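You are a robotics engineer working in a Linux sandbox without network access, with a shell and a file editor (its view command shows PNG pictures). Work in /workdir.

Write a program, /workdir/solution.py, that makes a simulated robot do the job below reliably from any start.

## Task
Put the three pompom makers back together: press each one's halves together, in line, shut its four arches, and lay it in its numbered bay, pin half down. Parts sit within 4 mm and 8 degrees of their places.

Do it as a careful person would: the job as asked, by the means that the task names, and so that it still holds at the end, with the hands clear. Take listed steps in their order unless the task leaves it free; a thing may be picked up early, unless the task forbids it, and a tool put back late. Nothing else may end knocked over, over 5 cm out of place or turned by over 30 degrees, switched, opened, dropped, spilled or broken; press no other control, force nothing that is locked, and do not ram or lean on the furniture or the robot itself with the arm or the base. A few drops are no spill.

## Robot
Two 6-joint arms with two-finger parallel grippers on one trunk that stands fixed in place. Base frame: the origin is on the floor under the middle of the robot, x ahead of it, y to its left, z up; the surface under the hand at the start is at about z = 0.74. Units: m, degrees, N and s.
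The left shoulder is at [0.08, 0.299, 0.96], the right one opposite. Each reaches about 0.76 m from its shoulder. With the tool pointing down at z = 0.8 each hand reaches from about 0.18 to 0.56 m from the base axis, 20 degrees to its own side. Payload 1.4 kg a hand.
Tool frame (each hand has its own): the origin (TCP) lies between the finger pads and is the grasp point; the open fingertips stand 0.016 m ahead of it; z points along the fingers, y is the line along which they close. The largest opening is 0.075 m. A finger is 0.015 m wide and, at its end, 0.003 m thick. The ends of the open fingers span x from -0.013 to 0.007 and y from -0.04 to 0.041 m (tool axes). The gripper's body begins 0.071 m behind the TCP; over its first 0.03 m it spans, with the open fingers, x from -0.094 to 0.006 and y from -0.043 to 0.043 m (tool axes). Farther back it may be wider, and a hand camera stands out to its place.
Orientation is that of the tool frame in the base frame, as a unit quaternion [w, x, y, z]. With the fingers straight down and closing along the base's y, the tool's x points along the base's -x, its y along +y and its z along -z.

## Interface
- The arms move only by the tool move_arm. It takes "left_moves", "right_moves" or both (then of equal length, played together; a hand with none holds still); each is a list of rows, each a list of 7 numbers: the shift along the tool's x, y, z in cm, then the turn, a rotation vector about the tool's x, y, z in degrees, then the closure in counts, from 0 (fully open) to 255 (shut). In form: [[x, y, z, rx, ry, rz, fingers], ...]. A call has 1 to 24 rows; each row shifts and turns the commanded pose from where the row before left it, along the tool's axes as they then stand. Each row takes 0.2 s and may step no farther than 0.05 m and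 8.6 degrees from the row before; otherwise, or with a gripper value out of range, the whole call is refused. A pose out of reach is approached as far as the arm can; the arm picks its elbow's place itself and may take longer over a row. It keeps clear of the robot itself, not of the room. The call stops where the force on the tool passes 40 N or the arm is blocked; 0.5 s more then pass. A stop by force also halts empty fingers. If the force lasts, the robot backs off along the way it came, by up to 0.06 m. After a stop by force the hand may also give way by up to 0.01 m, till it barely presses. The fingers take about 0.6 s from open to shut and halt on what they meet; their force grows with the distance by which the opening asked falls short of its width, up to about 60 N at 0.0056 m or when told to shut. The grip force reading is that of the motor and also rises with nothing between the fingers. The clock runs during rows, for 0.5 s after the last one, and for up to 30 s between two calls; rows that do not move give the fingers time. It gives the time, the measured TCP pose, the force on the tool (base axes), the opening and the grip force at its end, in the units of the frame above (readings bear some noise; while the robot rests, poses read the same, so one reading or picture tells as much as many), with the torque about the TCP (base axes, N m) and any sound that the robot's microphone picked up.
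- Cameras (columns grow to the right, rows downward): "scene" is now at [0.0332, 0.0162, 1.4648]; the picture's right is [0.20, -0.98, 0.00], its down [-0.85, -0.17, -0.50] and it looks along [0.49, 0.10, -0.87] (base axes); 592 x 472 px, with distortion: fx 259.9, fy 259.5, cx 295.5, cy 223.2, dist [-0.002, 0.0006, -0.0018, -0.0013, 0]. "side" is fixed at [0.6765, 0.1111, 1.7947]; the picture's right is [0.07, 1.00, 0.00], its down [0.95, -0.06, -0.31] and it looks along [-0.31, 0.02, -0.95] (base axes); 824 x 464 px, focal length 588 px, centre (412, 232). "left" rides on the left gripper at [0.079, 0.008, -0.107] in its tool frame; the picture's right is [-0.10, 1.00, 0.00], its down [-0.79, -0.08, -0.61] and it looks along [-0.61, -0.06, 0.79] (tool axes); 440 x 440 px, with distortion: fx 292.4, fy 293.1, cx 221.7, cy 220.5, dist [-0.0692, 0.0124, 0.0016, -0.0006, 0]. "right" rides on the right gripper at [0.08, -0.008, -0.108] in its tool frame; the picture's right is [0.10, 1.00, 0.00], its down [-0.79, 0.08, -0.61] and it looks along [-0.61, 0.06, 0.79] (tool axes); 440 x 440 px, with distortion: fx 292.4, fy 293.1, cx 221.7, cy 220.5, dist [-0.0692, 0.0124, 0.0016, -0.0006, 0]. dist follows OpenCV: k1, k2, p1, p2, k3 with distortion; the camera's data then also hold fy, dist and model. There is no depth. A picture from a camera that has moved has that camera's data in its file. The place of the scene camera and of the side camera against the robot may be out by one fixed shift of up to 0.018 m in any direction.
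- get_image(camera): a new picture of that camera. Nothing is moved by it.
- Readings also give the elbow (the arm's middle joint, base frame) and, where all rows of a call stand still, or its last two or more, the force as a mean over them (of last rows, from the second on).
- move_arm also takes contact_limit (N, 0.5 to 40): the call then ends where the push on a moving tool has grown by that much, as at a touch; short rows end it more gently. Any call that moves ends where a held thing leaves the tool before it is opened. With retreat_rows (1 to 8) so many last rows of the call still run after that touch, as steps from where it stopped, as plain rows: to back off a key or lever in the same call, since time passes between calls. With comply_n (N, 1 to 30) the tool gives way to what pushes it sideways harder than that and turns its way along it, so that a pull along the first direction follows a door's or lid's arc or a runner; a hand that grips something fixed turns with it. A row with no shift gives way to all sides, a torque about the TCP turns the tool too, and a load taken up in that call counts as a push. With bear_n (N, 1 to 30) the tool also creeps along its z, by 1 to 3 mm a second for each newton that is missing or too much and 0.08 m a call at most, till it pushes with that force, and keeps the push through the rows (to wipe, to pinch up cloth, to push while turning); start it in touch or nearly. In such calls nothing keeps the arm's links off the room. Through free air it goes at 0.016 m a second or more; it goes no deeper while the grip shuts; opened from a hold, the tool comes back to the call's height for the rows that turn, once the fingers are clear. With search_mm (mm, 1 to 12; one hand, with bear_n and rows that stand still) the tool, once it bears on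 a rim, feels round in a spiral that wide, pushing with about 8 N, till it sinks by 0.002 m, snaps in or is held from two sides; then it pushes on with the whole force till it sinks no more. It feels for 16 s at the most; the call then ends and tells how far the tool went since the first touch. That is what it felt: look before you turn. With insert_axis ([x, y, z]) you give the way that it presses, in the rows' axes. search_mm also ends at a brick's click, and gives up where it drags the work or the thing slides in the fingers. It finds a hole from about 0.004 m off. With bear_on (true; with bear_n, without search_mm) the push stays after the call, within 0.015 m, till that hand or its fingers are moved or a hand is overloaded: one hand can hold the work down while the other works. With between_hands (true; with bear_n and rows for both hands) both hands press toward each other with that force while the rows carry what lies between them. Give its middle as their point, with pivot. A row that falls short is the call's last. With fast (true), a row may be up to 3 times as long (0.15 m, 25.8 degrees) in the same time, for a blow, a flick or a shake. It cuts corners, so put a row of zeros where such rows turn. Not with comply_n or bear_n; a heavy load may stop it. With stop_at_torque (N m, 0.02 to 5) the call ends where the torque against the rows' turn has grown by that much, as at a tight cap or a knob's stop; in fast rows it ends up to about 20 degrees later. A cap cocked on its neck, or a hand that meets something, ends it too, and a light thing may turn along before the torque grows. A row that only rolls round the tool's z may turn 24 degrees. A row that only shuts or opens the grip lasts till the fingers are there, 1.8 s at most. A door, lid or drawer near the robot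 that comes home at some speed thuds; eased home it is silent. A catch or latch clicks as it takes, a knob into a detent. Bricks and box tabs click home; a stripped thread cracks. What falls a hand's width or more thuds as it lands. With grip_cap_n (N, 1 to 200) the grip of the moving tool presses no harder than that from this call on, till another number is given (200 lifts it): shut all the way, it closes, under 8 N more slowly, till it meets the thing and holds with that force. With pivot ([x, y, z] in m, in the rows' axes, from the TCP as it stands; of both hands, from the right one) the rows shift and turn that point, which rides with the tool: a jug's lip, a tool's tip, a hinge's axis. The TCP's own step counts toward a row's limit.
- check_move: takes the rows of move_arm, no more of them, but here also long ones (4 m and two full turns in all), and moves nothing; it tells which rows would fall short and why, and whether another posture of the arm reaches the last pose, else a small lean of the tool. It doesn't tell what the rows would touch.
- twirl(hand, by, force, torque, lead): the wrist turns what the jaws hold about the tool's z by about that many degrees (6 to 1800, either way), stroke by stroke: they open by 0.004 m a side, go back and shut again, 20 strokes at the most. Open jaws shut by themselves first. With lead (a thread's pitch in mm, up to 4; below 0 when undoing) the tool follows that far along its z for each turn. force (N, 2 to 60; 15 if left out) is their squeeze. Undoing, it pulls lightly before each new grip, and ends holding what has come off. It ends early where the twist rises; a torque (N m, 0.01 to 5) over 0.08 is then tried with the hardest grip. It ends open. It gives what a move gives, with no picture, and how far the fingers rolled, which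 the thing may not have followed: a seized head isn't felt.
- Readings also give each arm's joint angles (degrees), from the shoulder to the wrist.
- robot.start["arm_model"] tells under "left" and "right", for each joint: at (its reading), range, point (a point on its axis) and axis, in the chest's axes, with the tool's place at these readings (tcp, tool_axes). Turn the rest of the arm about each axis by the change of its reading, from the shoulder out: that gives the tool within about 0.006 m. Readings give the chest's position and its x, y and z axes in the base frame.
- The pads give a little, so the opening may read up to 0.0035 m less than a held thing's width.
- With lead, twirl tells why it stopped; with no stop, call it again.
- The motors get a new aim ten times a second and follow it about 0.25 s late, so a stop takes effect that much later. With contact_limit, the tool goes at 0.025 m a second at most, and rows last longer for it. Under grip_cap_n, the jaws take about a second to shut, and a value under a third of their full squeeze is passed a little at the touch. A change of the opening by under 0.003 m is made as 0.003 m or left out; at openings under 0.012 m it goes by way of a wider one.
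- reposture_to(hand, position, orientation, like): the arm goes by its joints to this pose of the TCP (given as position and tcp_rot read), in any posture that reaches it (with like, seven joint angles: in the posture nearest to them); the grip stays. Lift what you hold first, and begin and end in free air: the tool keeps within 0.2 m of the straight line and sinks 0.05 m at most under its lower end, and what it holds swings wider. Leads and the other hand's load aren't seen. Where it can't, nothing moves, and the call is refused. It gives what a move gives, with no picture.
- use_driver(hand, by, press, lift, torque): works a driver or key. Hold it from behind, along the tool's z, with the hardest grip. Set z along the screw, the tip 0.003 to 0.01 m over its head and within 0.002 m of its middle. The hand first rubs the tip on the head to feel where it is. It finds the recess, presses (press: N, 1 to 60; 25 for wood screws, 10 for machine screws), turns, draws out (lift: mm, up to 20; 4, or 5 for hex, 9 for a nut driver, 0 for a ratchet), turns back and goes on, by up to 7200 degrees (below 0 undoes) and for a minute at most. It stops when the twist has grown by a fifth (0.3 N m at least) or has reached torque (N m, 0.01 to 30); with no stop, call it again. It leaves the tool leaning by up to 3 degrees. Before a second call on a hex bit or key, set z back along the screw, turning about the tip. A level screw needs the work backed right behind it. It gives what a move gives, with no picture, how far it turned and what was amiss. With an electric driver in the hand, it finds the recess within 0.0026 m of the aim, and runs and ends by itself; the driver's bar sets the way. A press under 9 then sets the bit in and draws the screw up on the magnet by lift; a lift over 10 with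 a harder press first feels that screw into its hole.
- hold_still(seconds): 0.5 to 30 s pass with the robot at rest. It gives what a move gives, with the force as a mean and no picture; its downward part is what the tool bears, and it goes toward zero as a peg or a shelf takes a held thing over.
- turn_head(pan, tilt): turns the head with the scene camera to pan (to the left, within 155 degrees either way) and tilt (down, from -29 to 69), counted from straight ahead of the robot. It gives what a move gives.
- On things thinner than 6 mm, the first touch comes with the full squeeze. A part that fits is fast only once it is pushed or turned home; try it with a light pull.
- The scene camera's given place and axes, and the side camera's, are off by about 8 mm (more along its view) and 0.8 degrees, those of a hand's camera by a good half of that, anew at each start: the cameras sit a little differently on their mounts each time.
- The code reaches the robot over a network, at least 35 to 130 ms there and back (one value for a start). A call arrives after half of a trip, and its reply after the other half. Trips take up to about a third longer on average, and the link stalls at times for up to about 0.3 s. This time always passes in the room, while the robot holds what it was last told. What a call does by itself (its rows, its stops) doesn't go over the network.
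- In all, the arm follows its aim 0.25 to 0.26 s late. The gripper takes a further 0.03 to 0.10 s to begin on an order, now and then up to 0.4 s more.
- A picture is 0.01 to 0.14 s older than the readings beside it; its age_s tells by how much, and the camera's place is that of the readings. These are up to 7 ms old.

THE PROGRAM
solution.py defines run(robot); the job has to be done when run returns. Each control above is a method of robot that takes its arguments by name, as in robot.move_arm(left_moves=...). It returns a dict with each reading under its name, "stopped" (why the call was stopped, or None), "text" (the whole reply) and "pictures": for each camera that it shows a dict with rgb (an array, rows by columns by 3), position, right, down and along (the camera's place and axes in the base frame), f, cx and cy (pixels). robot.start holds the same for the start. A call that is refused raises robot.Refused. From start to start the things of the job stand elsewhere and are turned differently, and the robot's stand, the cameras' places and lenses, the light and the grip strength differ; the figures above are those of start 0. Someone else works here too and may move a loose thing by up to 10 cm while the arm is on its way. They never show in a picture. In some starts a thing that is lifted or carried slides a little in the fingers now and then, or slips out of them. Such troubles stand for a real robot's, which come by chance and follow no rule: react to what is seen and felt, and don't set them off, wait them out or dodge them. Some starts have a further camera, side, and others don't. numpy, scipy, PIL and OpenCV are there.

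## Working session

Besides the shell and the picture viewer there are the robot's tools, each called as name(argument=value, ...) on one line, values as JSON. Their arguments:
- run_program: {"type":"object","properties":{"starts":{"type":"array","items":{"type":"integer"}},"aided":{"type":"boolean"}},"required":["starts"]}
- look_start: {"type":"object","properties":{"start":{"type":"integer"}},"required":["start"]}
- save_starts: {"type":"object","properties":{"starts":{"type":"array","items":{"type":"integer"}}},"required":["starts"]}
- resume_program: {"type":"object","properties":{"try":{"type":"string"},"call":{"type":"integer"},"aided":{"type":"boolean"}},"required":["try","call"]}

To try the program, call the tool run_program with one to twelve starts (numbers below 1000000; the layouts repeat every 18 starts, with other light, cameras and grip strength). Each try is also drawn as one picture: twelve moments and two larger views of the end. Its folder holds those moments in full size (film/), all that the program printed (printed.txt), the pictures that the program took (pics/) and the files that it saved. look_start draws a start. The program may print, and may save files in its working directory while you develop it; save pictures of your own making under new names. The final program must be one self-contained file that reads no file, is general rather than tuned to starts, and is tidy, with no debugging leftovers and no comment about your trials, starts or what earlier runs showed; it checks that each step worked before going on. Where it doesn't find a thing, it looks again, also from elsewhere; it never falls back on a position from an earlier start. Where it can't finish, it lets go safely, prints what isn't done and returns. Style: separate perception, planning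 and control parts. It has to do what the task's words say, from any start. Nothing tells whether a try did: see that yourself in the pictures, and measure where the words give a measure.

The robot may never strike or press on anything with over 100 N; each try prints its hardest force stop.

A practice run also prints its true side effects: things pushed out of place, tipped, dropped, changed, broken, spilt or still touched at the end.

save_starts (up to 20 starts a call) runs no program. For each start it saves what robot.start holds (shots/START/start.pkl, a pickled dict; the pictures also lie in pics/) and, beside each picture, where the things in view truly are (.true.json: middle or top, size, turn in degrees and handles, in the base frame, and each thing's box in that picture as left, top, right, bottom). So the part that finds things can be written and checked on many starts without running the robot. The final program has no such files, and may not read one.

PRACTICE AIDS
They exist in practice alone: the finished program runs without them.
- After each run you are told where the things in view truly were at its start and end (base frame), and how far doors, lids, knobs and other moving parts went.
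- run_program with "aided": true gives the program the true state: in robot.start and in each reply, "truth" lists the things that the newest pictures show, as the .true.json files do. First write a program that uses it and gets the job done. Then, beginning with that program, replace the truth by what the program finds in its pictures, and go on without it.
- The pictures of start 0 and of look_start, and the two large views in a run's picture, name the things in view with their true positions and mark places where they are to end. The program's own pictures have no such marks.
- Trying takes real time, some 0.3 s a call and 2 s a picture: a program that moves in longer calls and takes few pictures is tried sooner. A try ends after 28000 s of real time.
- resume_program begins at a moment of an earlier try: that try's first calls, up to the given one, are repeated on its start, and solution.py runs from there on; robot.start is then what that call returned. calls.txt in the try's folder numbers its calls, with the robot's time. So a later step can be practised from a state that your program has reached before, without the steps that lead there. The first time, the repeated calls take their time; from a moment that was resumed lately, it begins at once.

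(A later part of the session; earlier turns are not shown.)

```bash
cd /workdir; cat src/6_plan.py; sed -n 1,243p src/3_find.py
```

```text
# =============================================================================================
# Planning: grips, ways and places to work
# =============================================================================================

FROM_PADS = shift(-1.5 * MM, 0, -9.5 * MM)      # the TCP, from where the pads grip
FROM_TIPS = shift(-1.5 * MM, 0, -TIP)
FAR_LOOK, NEAR_LOOK, HUB_LOOK = shift(z=-0.09), shift(z=-0.035), shift(z=-0.06)
HUB_TOP = shift(z=17 * MM)
STAND_FRONT, STAND_TOP = 0.15, 0.835
BULKS = np.array([(0, 0, 16, 48), (0, 0, -80, 64), (80, 0, -107, 50)]) * MM      # balls around the hand: x, y, z, radius
SWEEP_START, SWEEP_END = 205 * DEG, -8 * DEG
SWEPT_END = {"right": 0, "left": 1}
BENCH_YAW, BENCH_SPAN = -55 * DEG, 0.22
DETOUR = 1.5                                    # cost of setting a thing down once more


@dataclass(frozen=True)
class Hold:
    """A way to grip a part: the pads' height on it, its width there, the headings that suit, and how much deeper it is tried first."""
    height: float
    width: float
    opening: float
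    force: float
    headings: tuple
    plunge: float = 0.0

    def clearance(self, grips, body):
        """How far the closing fingers stay from the bits of the part that stand out beyond its gripped width."""
        points = thinned(body.at(np.eye(4)).faces().reshape(-1, 3), 2.5 * MM) + (0, 0, self.plunge)
        x, y, z = np.moveaxis(apply_all(np.linalg.inv(grips), points[points[:, 2] > self.height - 8 * MM]), -1, 0)
        outside = np.maximum(z - TIP, np.maximum(x - 9 * MM, 0.82 * (-5.25 * MM - x) - 0.57 * (TIP - z)))
        return np.where((np.abs(y) > self.width / 2 + 2.5 * MM) & (np.abs(y) < self.opening / 2 + 8 * MM), outside, 1).min(1)

    def grips(self, body, pitch_weight):
        """Tool poses in the part's frame, with their costs."""
        options = list(product(self.headings, (0, 180), (-20, -10, 0, 10, 20, 28, 35, 40, 45)))
        grips = np.array([shift(z=self.height) @ tool_down((heading + flip) * DEG, pitch * DEG) @ FROM_PADS for heading, flip, pitch in options])
        heading, _, pitch = np.array(options).T
        grazing = 3 * ramp(pitch, 20, 45) ** 2 + 5 * ramp(self.clearance(grips, body), 6 * MM, 0) ** 2
        return grips, pitch_weight * (pitch / 30) ** 2 + grazing + 0.2 * (heading / 45) ** 2 * (max(self.headings) < 60)


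def ring_hold(size):
    return Hold(6.5 * MM, size * MM, (size + 15) * MM, 30, (0, -15, 15, -28, 28, -38, 38), 9.5 * MM)


def hold_for(name, body):
    """A pin half is taken by its boss, a shut maker by its upper ring, all else by the disc on top."""
    size, kind = name
    if kind == "pin":
        return Hold(-3.5 * MM, 8.3 * MM, 26 * MM, 25, tuple(range(-80, 81, 20)))
    if kind == "maker" and is_shut(body):
        return ring_hold(size)
    return Hold(14.5 * MM, disc_width(size) - 1.6 * MM, disc_width(size) + 16 * MM, 40, (0, -15, 15, -30, 30))


def is_shut(body):
    return np.abs(body.angles).max() < 15 * DEG


def sweep_point(size, side, angle):
    """Where the fingertips push, in the maker's frame, when that hand's arches stand at this angle."""
    hinge = turn(z=SWEPT_END[side] * np.pi) @ shift(hinge_reach(size)) @ turn(z=angle)
    return pose(apply(hinge, (-hinge_reach(size), -(size / 2 + 3) * MM, -9.5 * MM)))


def sweep_zone(size):
    """Points, in the maker's frame, over which arches and fingertips pass."""
    reach = hinge_reach(size)
    arches = polar(np.linspace(0.2, 1, 6)[:, None] * (2 * reach + 11 * MM), np.linspace(180, 355, 24) * DEG)
    fingers = polar(np.linspace(0.5, 1, 3)[:, None] * (np.hypot(reach, size / 2 * MM) + 14 * MM), np.linspace(0, 80, 8) * DEG)
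    one_end = at_height(np.r_[arches.reshape(-1, 2), fingers.reshape(-1, 2)] + (reach, 0), 0)
    return np.r_[one_end, -one_end]


def thinned(points, spacing):
    return points[np.unique(np.rint(points / spacing), axis=0, return_index=True)[1]]


def footprint(body):
    return thinned(body.at(np.eye(4)).faces().reshape(-1, 3) * (1, 1, 0), 7 * MM)


def wireframe(corners, spacing):
    shares = np.linspace(0, 1, 12)[:, None, None, None]
    return thinned((corners[:, None] * shares + corners * (1 - shares)).reshape(-1, 3), spacing)


@lru_cache(None)
def hand_points(gap):
    """Points on the parts of the fingers and of the gripper that can come near the board."""
    fingers = np.concatenate([wireframe(hull, 7 * MM) for hull in finger_hulls(gap)])
    body = np.concatenate([wireframe(hull[hull[:, 2] > -0.1], 22 * MM) for hull in BODY_HULLS])
    return fingers[fingers[:, 2] > -20 * MM], body


def strain(arm, tools):
    """Cost of having the tool at each pose; infinite out of reach and at the robot's stand."""
    flat = tools.reshape(-1, 4, 4)
    seeds, cost = arm.posture(flat), np.full(len(flat), np.inf)
    wrists = np.linalg.norm(flat[:, :2, 3] - 0.2 * flat[:, :2, 2] - arm.points[0, :2], axis=1)
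    likely = np.flatnonzero((np.abs(seeds[:, 5]) < 135 * DEG) & (wrists < 0.62))
    joints, reached = arm.solve(flat[likely], seeds[likely], 1e-3, 9)
    as_read, ease = arm.tool(joints, False), arm.ease(joints)
    bulks = apply_all(as_read, BULKS[:, :3])
    spare = (np.hypot((bulks[..., 0] - STAND_FRONT).clip(0), (bulks[..., 2] - STAND_TOP).clip(0)) - BULKS[:, 3]).min(1)
    spare = np.minimum(spare, as_read[:, 0, 3] - 0.215)
    cost[likely] = np.where(reached & (spare > 0) & (ease > 3 * DEG),
                            2 * ramp(spare, 20 * MM, 0) ** 2 + 2 * ramp(ease, 12 * DEG, 3 * DEG) ** 2, np.inf)
    return cost.reshape(tools.shape[:-2])


def ahead_of(tool, forward, leftward=0.0, up=0.0):
    """The tool pose shifted as seen along its heading."""
    return pose(apply(turn(z=heading_of(tool)), (forward, leftward, up))) @ tool


def outlook(hand, over, body):
    """A tool pose near this one from which the camera sees the body past the fingers and their load."""
    def bearings(points):
        return points[:, :2] / points[:, 2:].clip(0.01)

    shifts = np.array(list(product((-25, 0, 25), (-60, -40, 40, 60), (10, 30)))) * MM
    tools, to_camera = np.array([ahead_of(over, *step) for step in shifts]), inverse(hand.arm.mount())
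    load = thinned(hand.load.body.faces().reshape(-1, 3), 4 * MM)
    screen = cKDTree(bearings(apply(to_camera, np.r_[load, apply(hand.load.body.pose @ shift(z=-HALF_HEIGHT) @ inverse(hand.load.body.pose), load),
                                                     hand_points(hand.gap)[0]])))
    points, costs = thinned(body.faces().reshape(-1, 3), 5 * MM), strain(hand.arm, tools) + np.linalg.norm(shifts, axis=1) / 0.05
    for index, tool in enumerate(tools):
        seen = bearings(apply(to_camera @ inverse(tool), points))
        costs[index] += 8 * np.mean((screen.query(seen)[0] < 0.04) | (np.abs(seen).max(1) > 0.72))
    return tools[np.argmin(costs)]


class Ground:
    """How far each point over the board is from each thing that lies there."""

    def __init__(self, board, things):
        self.board, self.low = board, board[:2, 3] - BOARD_HALF - 0.2
        self.shape = np.int32((BOARD_HALF + 0.2) * 2 / CELL)
        self.away, self.top = {}, {}
        for name, body in things.items():
            faces, edges = body.faces(), np.zeros(self.shape, np.uint8)
            cv2.polylines(edges, list(np.int32((faces[..., :2] - self.low)[..., ::-1] / CELL + 0.5)), True, 1)
            cv2.drawContours(edges, cv2.findContours(edges, cv2.RETR_EXTERNAL, cv2.CHAIN_APPROX_SIMPLE)[0], -1, 1, -1)
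            self.away[name], self.top[name] = cv2.distanceTransform(1 - edges, cv2.DIST_L2, 5) * CELL, faces[..., 2].max()

    def cells(self, points):
        cells = np.int32((points[..., :2] - self.low) / CELL + 0.5).clip(0, self.shape - 1)
        return cells[..., 0] * self.shape[1] + cells[..., 1]

    def rooms(self, points):
        """For each thing, how near each set of points comes to it, seen from above."""
        cells = self.cells(points)
        return {name: away.ravel()[cells].min(-1) for name, away in self.away.items()}

    def crowding(self, tools, gap, without):
        """Cost of how near a hand at each pose comes to things, to the board and to the card behind it."""
        fingers, body = (apply_all(tools, points) for points in hand_points(gap))
        points = np.concatenate([fingers, body], -2)
        cells, clear = self.cells(points), body[..., 2].min(-1) - BOARD_TOP - 5 * MM
        for name in set(self.away) - set(without):
            gaps = np.hypot(self.away[name].ravel()[cells], (points[..., 2] - self.top[name]).clip(0))
            clear = np.minimum(clear, gaps.min(-1))
        behind = points[..., 0] - 0.15 * (points[..., 2] - BOARD_TOP) - self.board[0, 3] - BOARD_HALF[0]
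        return 6 * ramp(clear, 12 * MM, 0) ** 2 + 4 * ramp(behind.max(-1), -20 * MM, 30 * MM) ** 2


@dataclass
class Transfer:
    """A hand takes a part with this grip and carries it through these poses, the last being where it is to lie."""
    cost: float
    hand: Hand = None
    hold: Hold = None
    grip: np.ndarray = None
    path: np.ndarray = None
    final: bool = True


@dataclass
class Bench:
    """A place at which a maker can be joined and shut, and what has to make room first."""
    cost: float
    place: np.ndarray = None
    blockers: tuple = ()


class Planner:
    """Weighs the options for the scene as it is now; whim adds chance, so that a retry goes another way."""

    def __init__(self, hands, board, things, whim):
        self.hands, self.board, self.things, self.whim = hands, board, things, whim
        self.ground = Ground(board, things)

    def _places(self, height, yaws, margin, spacing):
        xs, ys = (np.arange(-(half // step), half // step + 1) * step for half, step in zip(BOARD_HALF - margin, spacing))
        return np.array([level(*apply(self.board, (x, y, height)), yaw) for x, y, yaw in product(xs, ys, yaws)])

    def _edge_cost(self, places):
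        inside = (BOARD_HALF - np.abs(apply(inverse(self.board), places[:, :3, 3])[:, :2])).min(1)
        return np.where(inside > 0.03, ramp(inside, 0.08, 0.04) ** 2, np.inf)

    def _carry_path(self, name, start, goal, swing):
        """Level poses just high enough to pass over everything, from above the start down to the goal."""
        path = np.array([level(*(start[:3, 3] + (goal - start)[:3, 3] * share), yaw_of(start) + swing * share)
                         for share in np.linspace(0, 1, 5)])
        rooms = self.ground.rooms(apply_all(path, footprint(self.things[name])))
        tops = [self.ground.top[other] for other, room in rooms.items() if other != name and room.min() < 0.04]
        carried = path.copy()
        carried[:, 2, 3] = max([BOARD_TOP + 16 * MM] + tops) + 14 * MM + REST[name[1]]
        return np.r_[carried, path[-1:]]

    def transfer(self, name, start, goal, base=None):
        """The best way to carry a part in one go; base is the thing that it is put on or into."""
        hold, without = hold_for(name, self.things[name]), [name, base, *company(self.things, name)]
        grips, costs = hold.grips(self.things[name], 3.0 if base and base != HOLDER else 0.7)
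        costs = costs + self.ground.crowding(start @ grips, hold.opening, without)
        swing = wrap(yaw_of(goal) - yaw_of(start), np.pi)
        paths = [self._carry_path(name, start, goal, turned) for turned in (swing, swing - np.copysign(np.pi, swing))]
        best = Transfer(np.inf)
        for hand in self.hands:
            taking = costs + strain(hand.arm, np.array([start @ grips, start @ grips @ FAR_LOOK])).max(0)
            for path, turning in zip(paths, (abs(swing), np.pi - abs(swing))):
                able = np.flatnonzero(taking < best.cost)
                total = taking[able] + 0.15 * turning + self.whim(len(able)) + strain(hand.arm, path[-1] @ grips[able])
                able, total = able[total < best.cost], total[total < best.cost]
                total += self.ground.crowding(path[-1] @ grips[able], hold.opening, without)
                total += strain(hand.arm, path[:-1, None] @ grips[able]).max(0) / 2
                if total.min(initial=np.inf) < best.cost:
                    best = Transfer(total.min(), hand, hold, grips[able[total.argmin()]], path)
        return best

    def free_spots(self, name, count, keep_free=None):
        """Handy places where a part can be set down, the best first."""
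        body, side = self.things[name], {"pin": 1, "socket": -1, "maker": 0}[name[1]]
        places = self._places(REST[name[1]], np.arange(6) * 30 * DEG, 0.04, (0.025, 0.03))
        points = apply_all(places, footprint(body))
        room = np.min([room for other, room in self.ground.rooms(points).items() if other != name], 0)
        if keep_free is not None:
            room = np.minimum(room, cKDTree(keep_free[:, :2]).query(points[..., :2], distance_upper_bound=0.05)[0].min(1) - 0.01)
        cost = np.linalg.norm(places[:, :2, 3] - (0.38, 0.24 * side), axis=1) / 0.1 + self._edge_cost(places)
        cost = cost + np.where(room > 8 * MM, 3 * ramp(room, 30 * MM, 8 * MM) ** 2, np.inf) + self.whim(len(places))
        return [places[index] for index in np.argsort(cost)[:count] if np.isfinite(cost[index])]

    def route(self, name, goal, base=None):
        """The next transfer toward a goal: to the goal itself, or to a spot from which a better grip can be had."""
        start = self.things[name].pose
        best = self.transfer(name, start, goal, base)
        least = best.cost
        for spot in self.free_spots(name, 24) if least > DETOUR + 0.5 else ():
            onward = self.transfer(name, spot, goal, base).cost + DETOUR
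            if onward + 0.3 < least:
                first = self.transfer(name, start, spot)
                if onward + first.cost / 2 < least:
                    best, least = replace(first, final=False), onward + first.cost / 2
        if not np.isfinite(least):
            raise Setback(f"no way was found to carry the {title(name)}")
        return best

    def aside(self, name, keep_free):
        """A spot for a part that has to make room."""
        spots = self.free_spots(name, 16, keep_free)
        if not spots:
            raise Setback(f"there is no room for the {title(name)}")
        costs = [self.transfer(name, self.things[name].pose, spot).cost + 0.05 * rank for rank, spot in enumerate(spots)]
        return spots[np.argmin(costs)]

    def _leans(self, size, places, without):
        """Cost of shutting a maker at each place, and for each hand the lean that suits there."""
        pitches = np.array([0, -12, 15, 28]) * DEG
        total, chosen = 0, {}
        for hand in self.hands:
            leans = np.array([tool_down(75 * DEG, pitch, -35 * DEG * hand.sign) @ FROM_TIPS for pitch in pitches])
            low = [sweep_point(size, hand.side, angle) for angle in np.linspace(SWEEP_START, SWEEP_END, 5)]
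            stations = np.array([*(point @ leans for point in low), raised(low[0], 0.04) @ leans, HUB_TOP @ leans @ HUB_LOOK])
            tools = places[:, None, None] @ stations
< truncated lines 279-309 >
...wn = np.flatnonzero([others == group for others in blockers] & (cost < limit))
            if len(own):
                total = cost[own] + self._leans(size, places[own], [lower, (size, "socket"), *group])[0]
                benches += [Bench(total[index], places[own[index]], group) for index in np.argsort(total)[:40]]
        best = Bench(np.inf)
        for bench in sorted(benches, key=lambda bench: bench.cost)[:30]:
            if bench.cost < best.cost and not joined:
                bench.cost += self._joining_cost(size, bench.place)
            best = min(best, bench, key=lambda bench: bench.cost)
        return best

    def leans_at(self, size, place):
        """Each hand's lean for shutting a maker where it lies."""
        cost, leans = self._leans(size, place[None], [(size, "maker")])
        if not np.isfinite(cost[0]):
            raise Setback(f"the {title((size, 'maker'))} is out of one hand's reach")
        return {side: lean[0] for side, lean in leans.items()}


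def survey_pose(hand, board, outward, whim):
    """A tool pose from which the camera overlooks the board's depth, this far to the hand's side of its middle."""
    poses, costs = [], []
    sideways, heading = 0.04 * np.tanh(whim(1) - whim(1))[0], 0.4 * np.tanh(whim(1) - whim(1))[0]
    for pitch, height in product(np.arange(-10, 26, 5) * DEG, (0.34, 0.32, 0.3, 0.27, 0.24)):
        axes = tool_down(heading, pitch)
        camera = board[:3, 3] + (-BOARD_HALF[0] - 0.045 - height * np.tan(pitch), hand.sign * outward + sideways, height)
        poses.append(pose(camera) @ axes @ pose(-hand.arm.mount()[:3, 3]))
        costs.append(((pitch - 5 * DEG) / (15 * DEG)) ** 2 + (0.34 - height) / 0.04)
    return poses[np.argmin(costs + strain(hand.arm, np.array(poses)))]


# =============================================================================================
# Perception: finding things by their colour and outline
# =============================================================================================

CELL = 2 * MM
YAW_STEP = 5 * DEG
ARCH_COLOUR = {38: "white", 48: "teal", 58: "blue"}


def colours_in(view):
    """How far each pixel has each colour; off the board, white and grey tell nothing."""
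    green, blue, light = np.moveaxis(view.traits, 2, 0)
    colours = {"blue": ramp(blue, 0.35, 0.7), "wood": ramp(blue, -0.05, -0.14)}
    colours["teal"] = ramp(green, 0.4, 0.75) * (1 - colours["blue"])
    dull = 1 - colours["blue"] - colours["teal"]
    plain = ramp(green + blue + 0.2 * light.clip(0), 0.1, 0.3) * dull * view.board
    return colours | {"white": plain * ramp(light, -0.05, 0.3), "grey": plain * ramp(light, 0.3, 0.05), "plain": plain,
                      "brown": ramp(green + blue + 0.2 * light.clip(0), 0.12, 0.05) * view.board, "table": dull * (1 - view.board)}


def rectangle(x, y, half_x, half_y):
    return np.array([[[x - half_x, y - half_y], [x + half_x, y - half_y], [x + half_x, y + half_y], [x - half_x, y + half_y]]])


def stencil(outlines, yaw, reach):
    """The area of these flat polygons, turned by yaw, on a grid of cells around their origin."""
    cells = int(reach / CELL)
    mask = np.zeros((2 * cells + 1, 2 * cells + 1), np.uint8)
    for outline in (outlines @ rotation((0, 0, yaw))[:2, :2].T / CELL + cells)[..., ::-1]:
        cv2.fillConvexPoly(mask, np.int32(outline * 16), 1, shift=4)
    return mask


def contrast_kernel(mask):
    """Mean inside the mask's edge less the mean in a band around it."""
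    away, within = (cv2.distanceTransform(area, cv2.DIST_L2, 3) for area in (1 - mask, mask))
    inside, band = (within > 0) & (within < 12), (away > 1.5) & (away < 6)
    return np.float32(inside / inside.sum() - band / band.sum())


def response(evidence, kernel):
    return cv2.filter2D(evidence, -1, kernel, borderType=cv2.BORDER_CONSTANT)


def peaks(score, count):
    score = score.copy()
    for _ in range(count):
        cell = np.unravel_index(np.argmax(score), score.shape)
        yield float(score[cell]), cell
        cv2.circle(score, (int(cell[1]), int(cell[0])), int(0.025 / CELL), -9, -1)


@lru_cache(None)
def part_kernels(size):
    """Kernels for the hub at each yaw and for an arch, about its hinge, at each direction."""
    mesh = part_mesh(size, "pin")
    upward = np.cross(mesh.faces[:, 1] - mesh.faces[:, 0], mesh.faces[:, 2] - mesh.faces[:, 0])[:, 2] > 1e-10
    hub, arch = mesh.faces[upward & (mesh.link == 0), :, :2], mesh.faces[upward & (mesh.link == 1), :, :2] - mesh.hinges[0, :2]
    reach = hinge_reach(size)
    return ([contrast_kernel(stencil(hub, yaw, reach + 0.02)) for yaw in np.arange(0, np.pi, YAW_STEP)],
            [contrast_kernel(stencil(arch, yaw, 2 * reach + 0.025)) for yaw in np.arange(0, 2 * np.pi, YAW_STEP)])


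def grid(low, high, height):
    xs, ys = (np.arange(a, b, CELL) for a, b in zip(low, high))
    return np.stack(np.meshgrid(xs, ys, [height], indexing="ij"), -1)[:, :, 0]


def laid_flat(view, layers, points):
    """Layers of the view at a grid of points, and how sharply each point is seen (0 for not at all)."""
    pixels, depth = view.project(points)
    pixels = np.float32(pixels.clip(-9, 9999))
    softening = max(0.3, 0.4 * CELL * view.focal[0] / max(np.median(depth), 0.3))
    seen = np.uint8(cv2.remap(view.usable * view.clear_of_fingers, pixels, None, cv2.INTER_NEAREST) * (depth > 0.02))
    sharpness = ramp(cv2.distanceTransform(seen, cv2.DIST_L2, 3), 1, 20) * np.maximum(depth, 0.02) ** -3.0
    return [cv2.remap(blur(layer, softening), pixels, None, cv2.INTER_LINEAR) for layer in layers], np.float32(sharpness)


def find_board(view):
    """Score and pose of the brown work board."""
    points = grid((0.1, -0.85), (0.9, 0.85), BOARD_TOP)
    (redness,), sharpness = laid_flat(view, [redness_of(view.traits)], points)
    brown = ramp(redness, *np.percentile(redness[sharpness > 0], (30, 90))) * (sharpness > 0)
    found = []
    for yaw in np.arange(-10, 11, 2) * DEG:
        (score, cell), = peaks(response(brown, contrast_kernel(stencil(rectangle(0, 0, *BOARD_HALF), yaw, 0.49))), 1)
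        found.append((score, level(*points[cell], yaw)))
    return max(found, key=lambda entry: entry[0])


class TopView:
    """Views laid flat at some height and merged, as evidence for each colour; known faces are left out."""

    def __init__(self, views, board, height, known=np.zeros((0, 3, 3))):
        self.points = grid(board[:2, 3] - BOARD_HALF - 0.14, board[:2, 3] + BOARD_HALF + 0.14, BOARD_TOP + height)
        self.known, self.off_limits = known, ~on_board(board, self.points, -0.035)
        names, total, self.sharpness = ("white", "teal", "blue", "grey", "wood"), 0, {}
        for view in views:
            colours, unknown = colours_in(view), 1 - view.silhouette(known, 3)
            layers, self.sharpness[view] = laid_flat(view, [colours[name] * unknown for name in names], self.points)
            total = total + np.array(layers) * self.sharpness[view] ** 4
        self.colours = dict(zip(names, total / (sum(sharpness ** 4 for sharpness in self.sharpness.values()) + 1e-6)))

    def rule_out_behind(self, holder):
        local = apply(inverse(holder), self.points)
        self.off_limits |= (local[..., 0] > HOLDER_HALF[0] - 0.02) & (np.abs(local[..., 1]) < HOLDER_HALF[1] + 0.01)

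    def best_views(self, body):
        cells = np.rint((body.faces()[::20, 0, :2] - self.points[0, 0, :2]) / CELL).astype(int)
        cells = tuple(cells.clip(0, np.subtract(self.points.shape[:2], 1)).T)
        merit = {view: np.mean(sharpness[cells] ** 0.2) for view, sharpness in self.sharpness.items()}
        return sorted((view for view in merit if merit[view] >= 0.7 * max(merit.values())), key=merit.get, reverse=True)

    def find_parts(self, size, count, openings=(WIDE_OPEN,)):
        """The best places for a half or a maker: (score, x, y, yaw, arch angles)."""
        hubs, arches = part_kernels(size)
        margin = int(hinge_reach(size) / CELL) + 2
        arches = [np.pad(response(self.colours[ARCH_COLOUR[size]], kernel), margin) for kernel in arches]
        rows, columns = self.points.shape[:2]

        def swings(index, end, cells=np.s_[:, :]):
            row, column = np.rint(polar(hinge_reach(size) / CELL, index * YAW_STEP + end * np.pi)).astype(int) + margin
            directions = np.rint(index + (np.array(openings) + end * np.pi) / YAW_STEP).astype(int) % len(arches)
            return np.array([arches[d][row:row + rows, column:column + columns][cells] for d in directions])

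        scores = []
        for index, kernel in enumerate(hubs):
            hub, arms = response(self.colours["grey"], kernel), swings(index, 0).max(0) + swings(index, 1).max(0)
            scores.append((hub + arms + np.minimum(hub, arms)) / 4)
        found = []
        for score, cell in peaks(np.max(scores, 0) - self.off_limits, count):
            index = int(np.argmax([layer[cell] for layer in scores]))
            angles = [openings[np.argmax(swings(index, end, cell))] for end in (0, 1)]
            found.append((score, *self.points[cell][:2], index * YAW_STEP, angles))
        return found

    def find_holder(self):
        """The likeliest pose of the holder, by its wood and its three labels."""
        shapes = [("wood", rectangle(0, 0, *HOLDER_HALF), 1 / 2)]
        shapes += [(ARCH_COLOUR[size], rectangle(-0.0565, BAY_PLACE[size][1], 0.009, 0.018), 1 / 6) for size in SIZES]
        found = []
        for yaw in np.arange(-60 * DEG, 61 * DEG, YAW_STEP):
            (score, cell), = peaks(sum(weight * response(self.colours[colour], contrast_kernel(stencil(outline, yaw, 0.145)))
                                       for colour, outline, weight in shapes) - self.off_limits, 1)
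            found.append((score, level(*self.points[cell][:2], BOARD_TOP, yaw)))
        return max(found, key=lambda entry: entry[0])[1]


# =============================================================================================
# Perception: telling what a thing is
# =============================================================================================

ANY_OPENING = tuple(np.arange(0, 171, 10) * DEG)


@dataclass
class Sighting:
    name: tuple
    view: View
    fit: Fit


class ColourEvidence:
    """Where a view shows the colour of one size's arches, and where what they lie on; other things' faces are left out."""

    def __init__(self, view, size, others):
        colours, colour = colours_in(view), ARCH_COLOUR[size]
        self.view, self.weight = view, view.usable * view.clear_of_fingers * (1 - view.silhouette(others, 3))
        self.alike = colours["plain"] + colours["table"] if colour == "white" else colours[colour]
        self.grey = colours["plain"] + colours["table"] - ramp(view.traits[..., 2], 0.25, 0.5)
        self.vote = ((self.alike - colours["brown"] - colours["table"]) * self.weight).ravel()

    def bears_out(self, body):
        """Whether the hub is grey and the arches have their colour."""
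        faces, arches = body.faces(), body.mesh.link > 0
        hub = self.view.silhouette(faces[~arches]) * self.weight
        rest = self.view.silhouette(faces[arches]) * self.weight * (1 - hub)
        return np.average(self.grey, weights=hub + 1e-6) > 0.4 and np.average(self.alike, weights=rest + 1e-6) > 0.2

    def likeliest_angles(self, body):
        """The angles at which the arches best cover their colour, found for one end after the other."""
        def area(faces, chosen):
            return self.view.silhouette(faces[chosen]).ravel() > 0

        angles, swung = body.angles.copy(), [Body(body.mesh, body.pose, 0 * body.angles + angle).faces() for angle in ANY_OPENING]
        liking = np.r_[0.15, 0.03, np.zeros(len(swung) - 2), 0.04]      # for as it is, shut and wide open
        for end in (0, 1):
            faces, links = Body(body.mesh, body.pose, angles).faces(), np.arange(end, len(angles), 2) + 1
            areas = np.array([[area(option, body.mesh.link == link) for option in (faces, *swung)] for link in links])
            shown = np.flatnonzero(areas.any((0, 1)) & ~area(faces, ~np.isin(body.mesh.link, links)))
            (lower, upper), vote = np.float32(areas[..., shown])[[0, -1]], self.vote[shown]
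            score = ((lower @ vote)[:, None] + upper @ vote - (lower * vote) @ upper.T) / (lower.sum(1).max() + 1)
            score += liking[:, None] + liking + np.eye(len(liking)) * (9 if len(links) == 1 else 0.03)
            for link, choice in zip(links, np.unravel_index(np.argmax(score), score.shape)):
                angles[link - 1] = (body.angles[link - 1], *ANY_OPENING)[choice]
        return angles

    def corrected(self, fit):
        """The fit, made anew if an arch stands quite elsewhere."""
        angles = self.likeliest_angles(fit.body) if fit.agreement > 0.5 else fit.body.angles
        if np.abs(angles - fit.body.angles).max() < 12 * DEG:
            return fit
        guess = Body(fit.body.mesh, fit.body.pose, angles)
        anew, = best_fits(self.view, [guess], [freedom(guess, 6 * MM, 6 * MM, 0.04, swing=0.1)], (NEAR_BY_COLOUR, NEAR_BY_SHADE))
        return anew if anew.agreement > fit.agreement - 0.02 else fit


def convincing(fit, name):
    return fit.agreement > (0.4 if name == HOLDER else 0.62)


def sight(top, name, guess, still=(), **limits):
    """A sighting of the named thing close to a guess, or None; in doubt, a second view is asked."""
    sightings = []
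    for view in top.best_views(guess)[:2]:
        try:
            schedules = [NEAR_BY_SHADE, NEAR_BY_COLOUR] + [WIDE_BY_COLOUR] * (name == HOLDER)
            fit, = best_fits(view, [guess], [freedom(guess, **limits)], schedules, still, 0.86)
            evidence = name != HOLDER and ColourEvidence(view, name[0], top.known)
            fit = evidence.corrected(fit) if evidence and not still else fit
        except Setback:
            continue
        sunk = abs(fit.body.change_from(guess)[2]) > 1.2 * limits["rise"] + 2 * MM
        if convincing(fit, name) and not sunk and (not evidence or evidence.bears_out(fit.body)):
            sightings.append(Sighting(name, view, fit))
        if sightings and fit.agreement > 0.8 or fit.agreement < 0.5:
            break
    return best_of(sightings)


def best_of(sightings):
    return max(filter(None, sightings), key=lambda sighting: sighting.fit.agreement, default=None)


def recognise_parts(top, size, kinds, openings, taken):
    """At each likely place that is not taken, the kind of part that fits best."""
    for score, x, y, yaw, angles in top.find_parts(size, 6, openings):
        guesses = {kind: Body(part_mesh(size, kind), level(x, y, BOARD_TOP + REST[kind], yaw), angles * (1 + (kind == "maker")))
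                   for kind in kinds}
        if score > 0.14 and all(np.hypot(x - place[0, 3], y - place[1, 3]) > 0.03 for place in taken):
            yield best_of(sight(top, (size, kind), guess, slide=0.01, rise=0.008, tilt=0.05, swing=0.08) for kind, guess in guesses.items())
```

```bash
cd /workdir; cat dev/sm.sh; cat dev/lg.sh; for r in runs/025_start*; do echo $r; grep -E "locate . m38|load . m38|SEATED 38|SHUT 38" $r/log.txt | sed -E 's/\([0-9.]+s\)//' | cut -c1-230 | tail -9; done 2>&1 | head -70
```

```text
#!/bin/bash
# sm.sh RUNPREFIX [width]: the main events of each try
for d in /workdir/runs/$1*; do echo "== ${d##*/} $(tail -1 $d/printed.txt)"; grep -E '!!!|JOINED|SHUT|SEATED|Traceback|Error' $d/log.txt | grep -v "lies shut" | sed -E 's/ t=[0-9]+//; s/\([0-9.]+s\) //; s/Looking again, because //; s/-0\.0/0/g; s/\.0\b//g; s/ +/ /g; s/SEATED ([0-9]+) \[[^]]*\]/SEATED \1/' | grep -v -E 'JOINED [0-9]+ \[|SHUT [0-9]+ \[' | cut -c1-${2:-130}; done
#!/bin/bash
# lg.sh run from to [width]
awk -v a=$2 -v b=$3 '{n=substr($1,2)+0} n>=a && n<=b' /workdir/runs/$1/log.txt | grep -v -E "holder True|BENCH" | sed -E 's/ t=[0-9]+//; s/\([0-9.]+s\) //; s/ ; [^>]*->/ ; .. ->/' | cut -c1-${4:-210}
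runs/025_start105
#159 t=319  locate l m38  0.78[0.6 2.1 0.3 | 0.8 0.8 -0.1] -> (451.5,-22.3,16.5 yaw -57.5 tilt 0.2) [ 5. -1. -1.  0.] lm2 chi 0.4/0.4 err [-6.85  0.06  0.52] -0 tt0
#161 t=321  locate l m38  0.47[2.2 1.8 1.2 | -5.2 -4.9 7.1] ; 0.71[-0.2 1.2 -0.9 | 0.0 0.7 -0.6] ; 0.46[2.2 2.3 1.6 | -5.5 -4.8 7.3] -> (451.6,-21.3,15.9 yaw -58.1 tilt 0.6) [ 4. -1. -1.  0.] lm3 chi 0.4/0.7 err [-6.74  1.03 -0.15
#173 t=338  load l m38 FAILED  0.59[0.9 -0.8 0.3 | -0.5 -0.2 3.4] ; 0.38[0.8 -3.0 1.5 | -5.0 -3.6 5.4] ; 0.34[-2.1 5.4 7.7 | -9.0 -1.4 -0.9] gap 38.0 err [-6.24  2.35  0.37] -5 tt0
#173 t=338 SEATED 38 FAILED  None bay [-182.    -64.33   24.  ] -53 tt0 [-0.0, -0.0, -0.0, -0.0] [0. 0. 1. 0.]
#202 t=405  locate l m38  0.73[-2.0 -0.7 2.5 | -0.5 0.1 -0.0] ; 0.78[-2.5 -0.2 2.8 | -0.3 1.1 -1.1] -> (454.3,-26.9,16.0 yaw -54.8 tilt 0.5) [-2. -0. -1.  1.] lm2 chi 0.4/0.7 err [-6.72 -0.9  -0.04] -2 tt0
#204 t=407  locate l m38  0.45[1.8 1.7 1.4 | -4.0 -5.1 7.0] ; 0.72[0.1 0.5 -0.6 | 0.1 -0.7 0.8] ; 0.45[1.8 1.8 1.6 | -4.2 -5.2 7.0] -> (454.3,-26.4,15.5 yaw -53.9 tilt 0.3) [-2. -1. -2.  0.] lm3 chi 0.3/0.2 err [-6.71 -0.41 -0.49]
#215 t=423  load l m38  0.67[0.1 -0.2 0.8 | -0.1 0.2 -0.6] ; 0.41[-4.0 1.5 5.0 | -6.8 2.7 -6.0] ; 0.36[-3.1 2.9 6.5 | -9.0 1.3 -3.8] gap 38.2 err [-5.98  0.02  1.23] -2 tt1
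#231 t=455  locate l m38  0.76[2.4 -0.7 0.8 | 0.2 0.9 0.6] 0.84[1.0 -0.2 0.8 | 0.1 -0.1 -0.1] -> (634.7,41.7,24.5 yaw 1.2 tilt 0.2) [-0.  0. -0.  0.] -- err [-7.33  1.06  0.45] 0 tt0
#231 t=455 SEATED 38  [2.0 -0.5 1.8 | -0.0 0.2 1.0] bay [ 3.   -0.33  1.  ] 1 tt0 [0.0, -0.0, 0.0, -0.0] [0. 0. 1. 0.]
runs/025_start110
#190 t=401  locate l m38  0.78[-0.5 -0.6 -0.5 | -0.6 -0.7 -0.2] -> (340.3,108.1,16.0 yaw -62.8 tilt 0.3) [ 8. -1.  9.  3.] lm2 chi 0.2/0.2 err [ 4.99 -2.25  0.02] -1 tt0
#192 t=402  locate l m38  0.76[-0.3 0.8 0.4 | 0.4 0.2 0.1] -> (340.0,108.8,16.4 yaw -62.7 tilt 0.3) [ 8. -1.  9.  3.] lm3 chi 0.3/0.2 err [ 4.69 -1.51  0.35] -1 tt0
#206 t=419  load l m38 FAILED  0.62[1.5 -0.4 0.1 | 0.2 1.2 5.2] ; 0.43[8.3 -12.7 -7.9 | -8.3 4.1 -2.5] ; 0.43[6.2 -8.8 -5.6 | -10.1 8.7 -3.7] gap 38.2 err [3.58 0.2  0.88] -7 tt0
#206 t=419 SEATED 38 FAILED  None bay [-152.  118.   28.] -56 tt0 [-0.0, 0.0, -0.0, -0.0] [0. 0. 1. 0.]
#233 t=479  locate l m38  0.81[-0.4 -2.0 2.9 | 0.3 1.0 1.1] -> (340.4,106.2,16.1 yaw -56.8 tilt 0.4) [-0. -1. -0. -0.] lm2 chi 0.5/0.5 err [ 3.39 -1.77  0.11] -1 tt0
#235 t=481  locate l m38  0.78[-0.0 0.7 -0.2 | 0.3 0.4 -0.0] -> (340.4,106.9,15.9 yaw -56.8 tilt 0.1) [-0. -1. -0. -0.] lm3 chi 0.1/0.1 err [ 3.35 -1.09 -0.08] -1 tt0
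#248 t=496  load l m38  0.76[0.2 1.2 0.3 | 0.5 0.1 0.3] gap 38.2 err [4.43 0.4  1.38] -0 tt0
#274 t=537  locate l m38  0.74[1.8 -0.8 0.4 | 0.6 -0.3 0.3] 0.84[0.2 0.3 0.4 | 0.1 -0.1 0.1] ; 0.72[1.7 -0.8 0.4 | 0.5 -0.3 0.3] 0.84[0.2 0.2 0.3 | 0.1 -0.1 0.1] -> (492.2,-8.8,24.5 yaw -0.1 tilt 1.0) [-0. -1. -0. -0.] -- err [2.2
#274 t=537 SEATED 38  [0.9 0.0 1.9 | 0.3 -1.0 0.1] bay [1. 0. 1.] 0 tt0 [0.0, 0.0, 0.0, 0.0] [0. 0. 1. 0.]
runs/025_start112
#154 t=325  locate r m38  0.73[-1.7 1.4 0.2 | -0.1 0.0 0.1] ; 0.65[-2.6 -0.2 2.4 | 0.6 1.5 1.2] ; 0.73[-1.7 1.4 0.2 | -0.1 0.0 0.1] -> (378.7,55.4,16.5 yaw -52.5 tilt 1.0) [ 4.  9. -0.  0.] lm2 chi 0.7/0.5 err [16.37  4.06  0.52] 
#157 t=334  locate l m38  0.81[1.5 -1.2 -0.6 | -0.6 -2.2 -0.9] -> (379.4,54.3,15.8 yaw -53.3 tilt 1.1) [ 5.  2.  0. -0.] lm3 chi 1.1/0.2 err [17.03  2.93 -0.21] -0 tt0
#169 t=361  locate l m38  0.80[-0.9 0.7 0.5 | 0.4 -0.9 0.3] -> (378.0,54.9,16.2 yaw -53.0 tilt 0.8) [ 4. -1. -0. -1.] lm1 chi 0.8/0.0 err [15.96  3.26  0.25] 1 tt0
#169 t=361 SHUT 38  [4.6, 0.0, 0.0, 0.0]
#172 t=370  locate l m38  0.78[0.4 0.2 0.3 | 0.2 0.3 0.0] -> (377.8,55.1,16.5 yaw -53.0 tilt 0.6) [ 5. -1. -0. -0.] lm2 chi 0.6/0.1 err [15.82  3.39  0.46] 1 tt0
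#174 t=372  locate l m38  0.77[-0.2 0.7 -0.3 | 0.1 -0.0 0.4] -> (377.5,55.6,16.1 yaw -52.7 tilt 0.6) [ 4. -1. -0. -1.] lm3 chi 0.6/0.4 err [15.54  3.96  0.14] 1 tt0
#184 t=386  load l m38  0.74[2.2 -1.2 -0.3 | 0.5 -0.8 6.3] ; 0.74[2.3 -1.3 -0.4 | 0.5 -0.9 6.3] gap 38.0 err [16.04  3.46  0.35] 1 tt1
#209 t=425  locate l m38  0.68[1.8 -0.7 1.1 | -1.1 -0.5 0.2] 0.78[0.6 0.7 0.3 | 0.1 -0.7 -0.1] ; 0.52[4.3 -0.3 1.0 | 0.2 -5.0 2.8] 0.77[0.7 0.6 0.2 | 0.1 -0.7 -0.1] -> (558.7,-4.7,25.3 yaw 0.5 tilt 0.4) [-0. -0. -0. -0.] -- err [1
#209 t=425 SEATED 38  [2.3 -1.1 1.8 | 0.1 -0.4 0.2] bay [ 2. -1.  1.] 0 tt0 [0.0, 0.0, -0.0, 0.0] [0. 0. 1. 0.]
runs/025_start113
#142 t=281  locate l m38  0.74[1.2 2.2 0.5 | -1.7 -0.3 0.2] ; 0.71[1.3 2.7 1.3 | -1.9 -0.3 0.5] ; 0.74[1.2 2.2 0.5 | -1.7 -0.3 0.2] -> (309.8,63.6,17.9 yaw -65.2 tilt 0.8) [ 6. -1.  4. -2.] lm2 chi 0.7/0.2 err [-16.52   4.58   1.8
#144 t=283  locate l m38  0.75[-1.4 -1.0 -2.2 | 1.0 0.6 -0.9] -> (308.7,62.5,15.7 yaw -66.1 tilt 0.3) [ 5. -0.  4. -1.] lm3 chi 0.3/0.3 err [-17.62   3.51  -0.27] -0 tt0
#156 t=298  load l m38 FAILED  0.39[1.9 -6.3 -1.3 | -4.9 8.6 -3.2] ; 0.57[0.3 -4.3 -0.0 | -2.8 -0.2 -3.7] ; 0.57[0.3 -4.3 -0.0 | -2.8 -0.2 -3.7] gap 38.2 err [-16.41   7.83  -0.47] 4 tt0
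#156 t=298 SEATED 38 FAILED  None bay [-163.    -35.67   29.  ] -70 tt0 [0.0, 0.0, -0.0, -0.0] [-0.33  0.    1.    0.  ]
#185 t=362  locate l m38  0.74[1.6 -0.7 -4.1 | -5.0 4.9 -0.2] ; 0.74[1.7 -0.8 -4.1 | -5.0 4.7 -0.3] ; 0.74[1.6 -0.7 -4.1 | -5.0 5.0 -0.2] -> (310.3,60.3,16.3 yaw -70.5 tilt 4.0) [ 0. -1. -0. -1.] lm2 chi 2.0/0.2 err [-15.65   4.64
#187 t=364  locate l m38  0.74[0.3 0.3 -1.2 | -0.0 2.6 0.4] ; 0.74[0.3 0.2 -1.3 | -0.1 2.7 0.4] -> (310.6,60.9,15.1 yaw -69.9 tilt 2.3) [ 0. -0.  0. -0.] lm3 chi 1.5/0.1 err [-15.38   5.21  -0.87] 0 tt0
#198 t=378  load l m38  0.68[-0.5 -0.3 1.3 | 2.3 0.8 -0.1] ; 0.69[-0.5 -0.3 1.1 | 1.6 0.4 0.0] ; 0.69[-0.5 -0.3 1.1 | 1.6 0.5 0.0] gap 38.2 err [-15.2    5.48   0.91] 0 tt0
#211 t=401  locate l m38  0.66[1.7 -0.5 2.1 | 0.5 -2.2 0.0] 0.82[0.6 -0.5 2.3 | 0.3 -0.5 -0.2] ; 0.66[3.4 -0.5 -0.0 | 1.3 -2.9 -0.0] 0.81[0.5 -0.5 2.4 | 0.3 -0.5 -0.1] -> (478.6,95.9,21.9 yaw 1.0 tilt 2.8) [ 1.  0. -0. -2.] -- err
#211 t=401 SEATED 38  [3.8 -1.5 -1.1 | 1.0 -2.6 0.7] bay [ 1.   -0.67  1.  ] 1 tt0 [-0.0, -0.0, 0.0, 0.0] [ 0.   -0.33  1.   -1.  ]
runs/025_start116
#260 t=506  locate r m38  0.81[-1.3 1.1 1.5 | -0.3 0.6 -0.6] -> (414.4,-74.7,17.7 yaw -55.6 tilt 0.6) [171. 166. 166. 170.] lm1 chi 1.3/0.0 err [-3.94 -3.41  1.68] -1 tt0
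#264 t=520  locate l m38  0.83[-1.9 -1.4 -1.4 | 0.4 -1.0 0.2] -> (412.9,-76.1,16.1 yaw -55.4 tilt 0.4) [171. 168. 166. 171.] lm2 chi 0.5/0.5 err [-5.43 -4.78  0.09] -0 tt0
#289 t=569  locate r m38  0.77[0.4 -0.2 -0.5 | 1.0 -0.2 2.1] -> (414.8,-75.8,17.3 yaw -53.5 tilt 1.0) [ 5.  1. -0.  0.] lm1 chi 1.0/0.0 err [-5.24 -4.1   1.26] -0 tt0
#289 t=569 SHUT 38  [5.8, 0.0, 0.0, 0.0]
#293 t=581  locate r m38  0.77[1.0 1.9 1.1 | -1.1 -0.2 0.3] -> (415.5,-73.8,18.0 yaw -53.2 tilt 0.2) [ 6. -1. -0. -0.] lm2 chi 1.0/0.4 err [-4.49 -2.13  1.98] -0 tt0
#295 t=583  locate r m38  0.75[0.8 -2.3 -1.9 | -0.2 0.2 -0.3] ; 0.68[2.0 -3.9 -2.4 | -0.3 -0.2 -0.6] ; 0.75[0.8 -2.3 -1.9 | -0.2 0.2 -0.3] -> (416.3,-76.0,16.1 yaw -53.5 tilt 0.3) [ 6. -2. -0. -1.] lm3 chi 0.3/0.3 err [-3.71 -4.32
#308 t=599  load r m38  0.61[-0.1 1.3 0.2 | 0.5 -0.4 -4.3] ; 0.63[0.2 0.6 -0.0 | -0.6 -0.6 -0.6] ; 0.64[-0.0 0.9 0.1 | -0.4 -0.4 -0.7] gap 38.2 err [-3.54 -4.26  0.69] -1 tt0
#319 t=620  locate r m38  0.78[0.8 0.7 1.5 | 0.7 -0.3 2.1] 0.81[0.7 1.0 1.2 | -0.0 -0.1 -0.1] -> (640.4,-60.6,24.4 yaw 1.7 tilt 0.8) [-0. -1.  0. -0.] -- err [-1.57 -2.61  0.41] 1 tt0
#319 t=620 SEATED 38  [2.6 0.7 1.7 | 0.8 0.0 2.0] bay [3. 1. 1.] 1 tt0 [0.0, 0.0, -0.0, -0.0] [0. 0. 1. 1.]
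runs/025_start120
#142 t=242  locate r m38  0.82[-2.0 2.0 -0.0 | -0.3 0.2 0.3] -> (452.7,-10.6,16.1 yaw -67.1 tilt 0.1) [10. -1. 12.  3.] lm2 chi 0.1/0.9 err [-5.63 -0.64  0.13] 1 tt0
#145 t=250  locate l m38  0.86[1.5 -0.7 0.7 | -0.1 -1.1 -0.2] -> (452.9,-11.2,16.4 yaw -67.1 tilt 0.7) [11. -1. 12.  3.] lm3 chi 1.2/0.1 err [-5.47 -1.22  0.42] 1 tt0
#158 t=277  locate r m38  0.83[2.9 1.0 -0.1 | 0.4 -0.4 3.3] -> (454.5,-9.1,16.0 yaw -63.6 tilt 0.4) [ 6. -1. -0.  4.] lm1 chi 0.6/0.0 err [-4.79 -2.11  0.01] 0 tt0
#158 t=277 SHUT 38  [6.2, 0.0, 3.8, 0.0]
#163 t=293  locate l m38  0.80[0.4 1.2 -0.5 | -0.5 -0.1 0.1] -> (454.9,-8.3,15.8 yaw -63.6 tilt 0.4) [ 6. -1.  0.  4.] lm2 chi 0.4/0.3 err [-4.4  -1.27 -0.23] 0 tt0
#165 t=295  locate l m38  0.77[-0.4 0.3 -0.3 | 0.6 0.6 -0.1] -> (454.6,-8.1,15.7 yaw -63.7 tilt 0.4) [ 6. -1.  0.  4.] lm3 chi 0.5/0.2 err [-4.74 -1.13 -0.31] 0 tt0
#175 t=308  load l m38  0.68[0.1 0.7 0.9 | 0.5 0.1 3.3] ; 0.50[-0.3 -4.4 1.4 | -9.1 1.2 -2.7] ; 0.51[-0.3 -5.0 1.2 | -9.1 1.7 -3.1] gap 38.3 err [-3.68  1.25  1.01] -0 tt1
#196 t=341  locate l m38  0.81[1.2 2.6 2.5 | 1.5 0.7 0.5] 0.82[0.5 2.7 1.4 | 0.1 -0.2 -0.0] -> (635.2,94.5,25.0 yaw 1.4 tilt 0.8) [-0. -1.  0. -0.] -- err [-5.82  1.55  1.01] 1 tt0
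#196 t=341 SEATED 38  [1.3 -0.6 2.4 | 0.8 0.2 0.5] bay [ 2. -1.  1.] 0 tt0 [0.0, 0.0, 0.0, 0.0] [0.   0.33 1.   1.  ]
```

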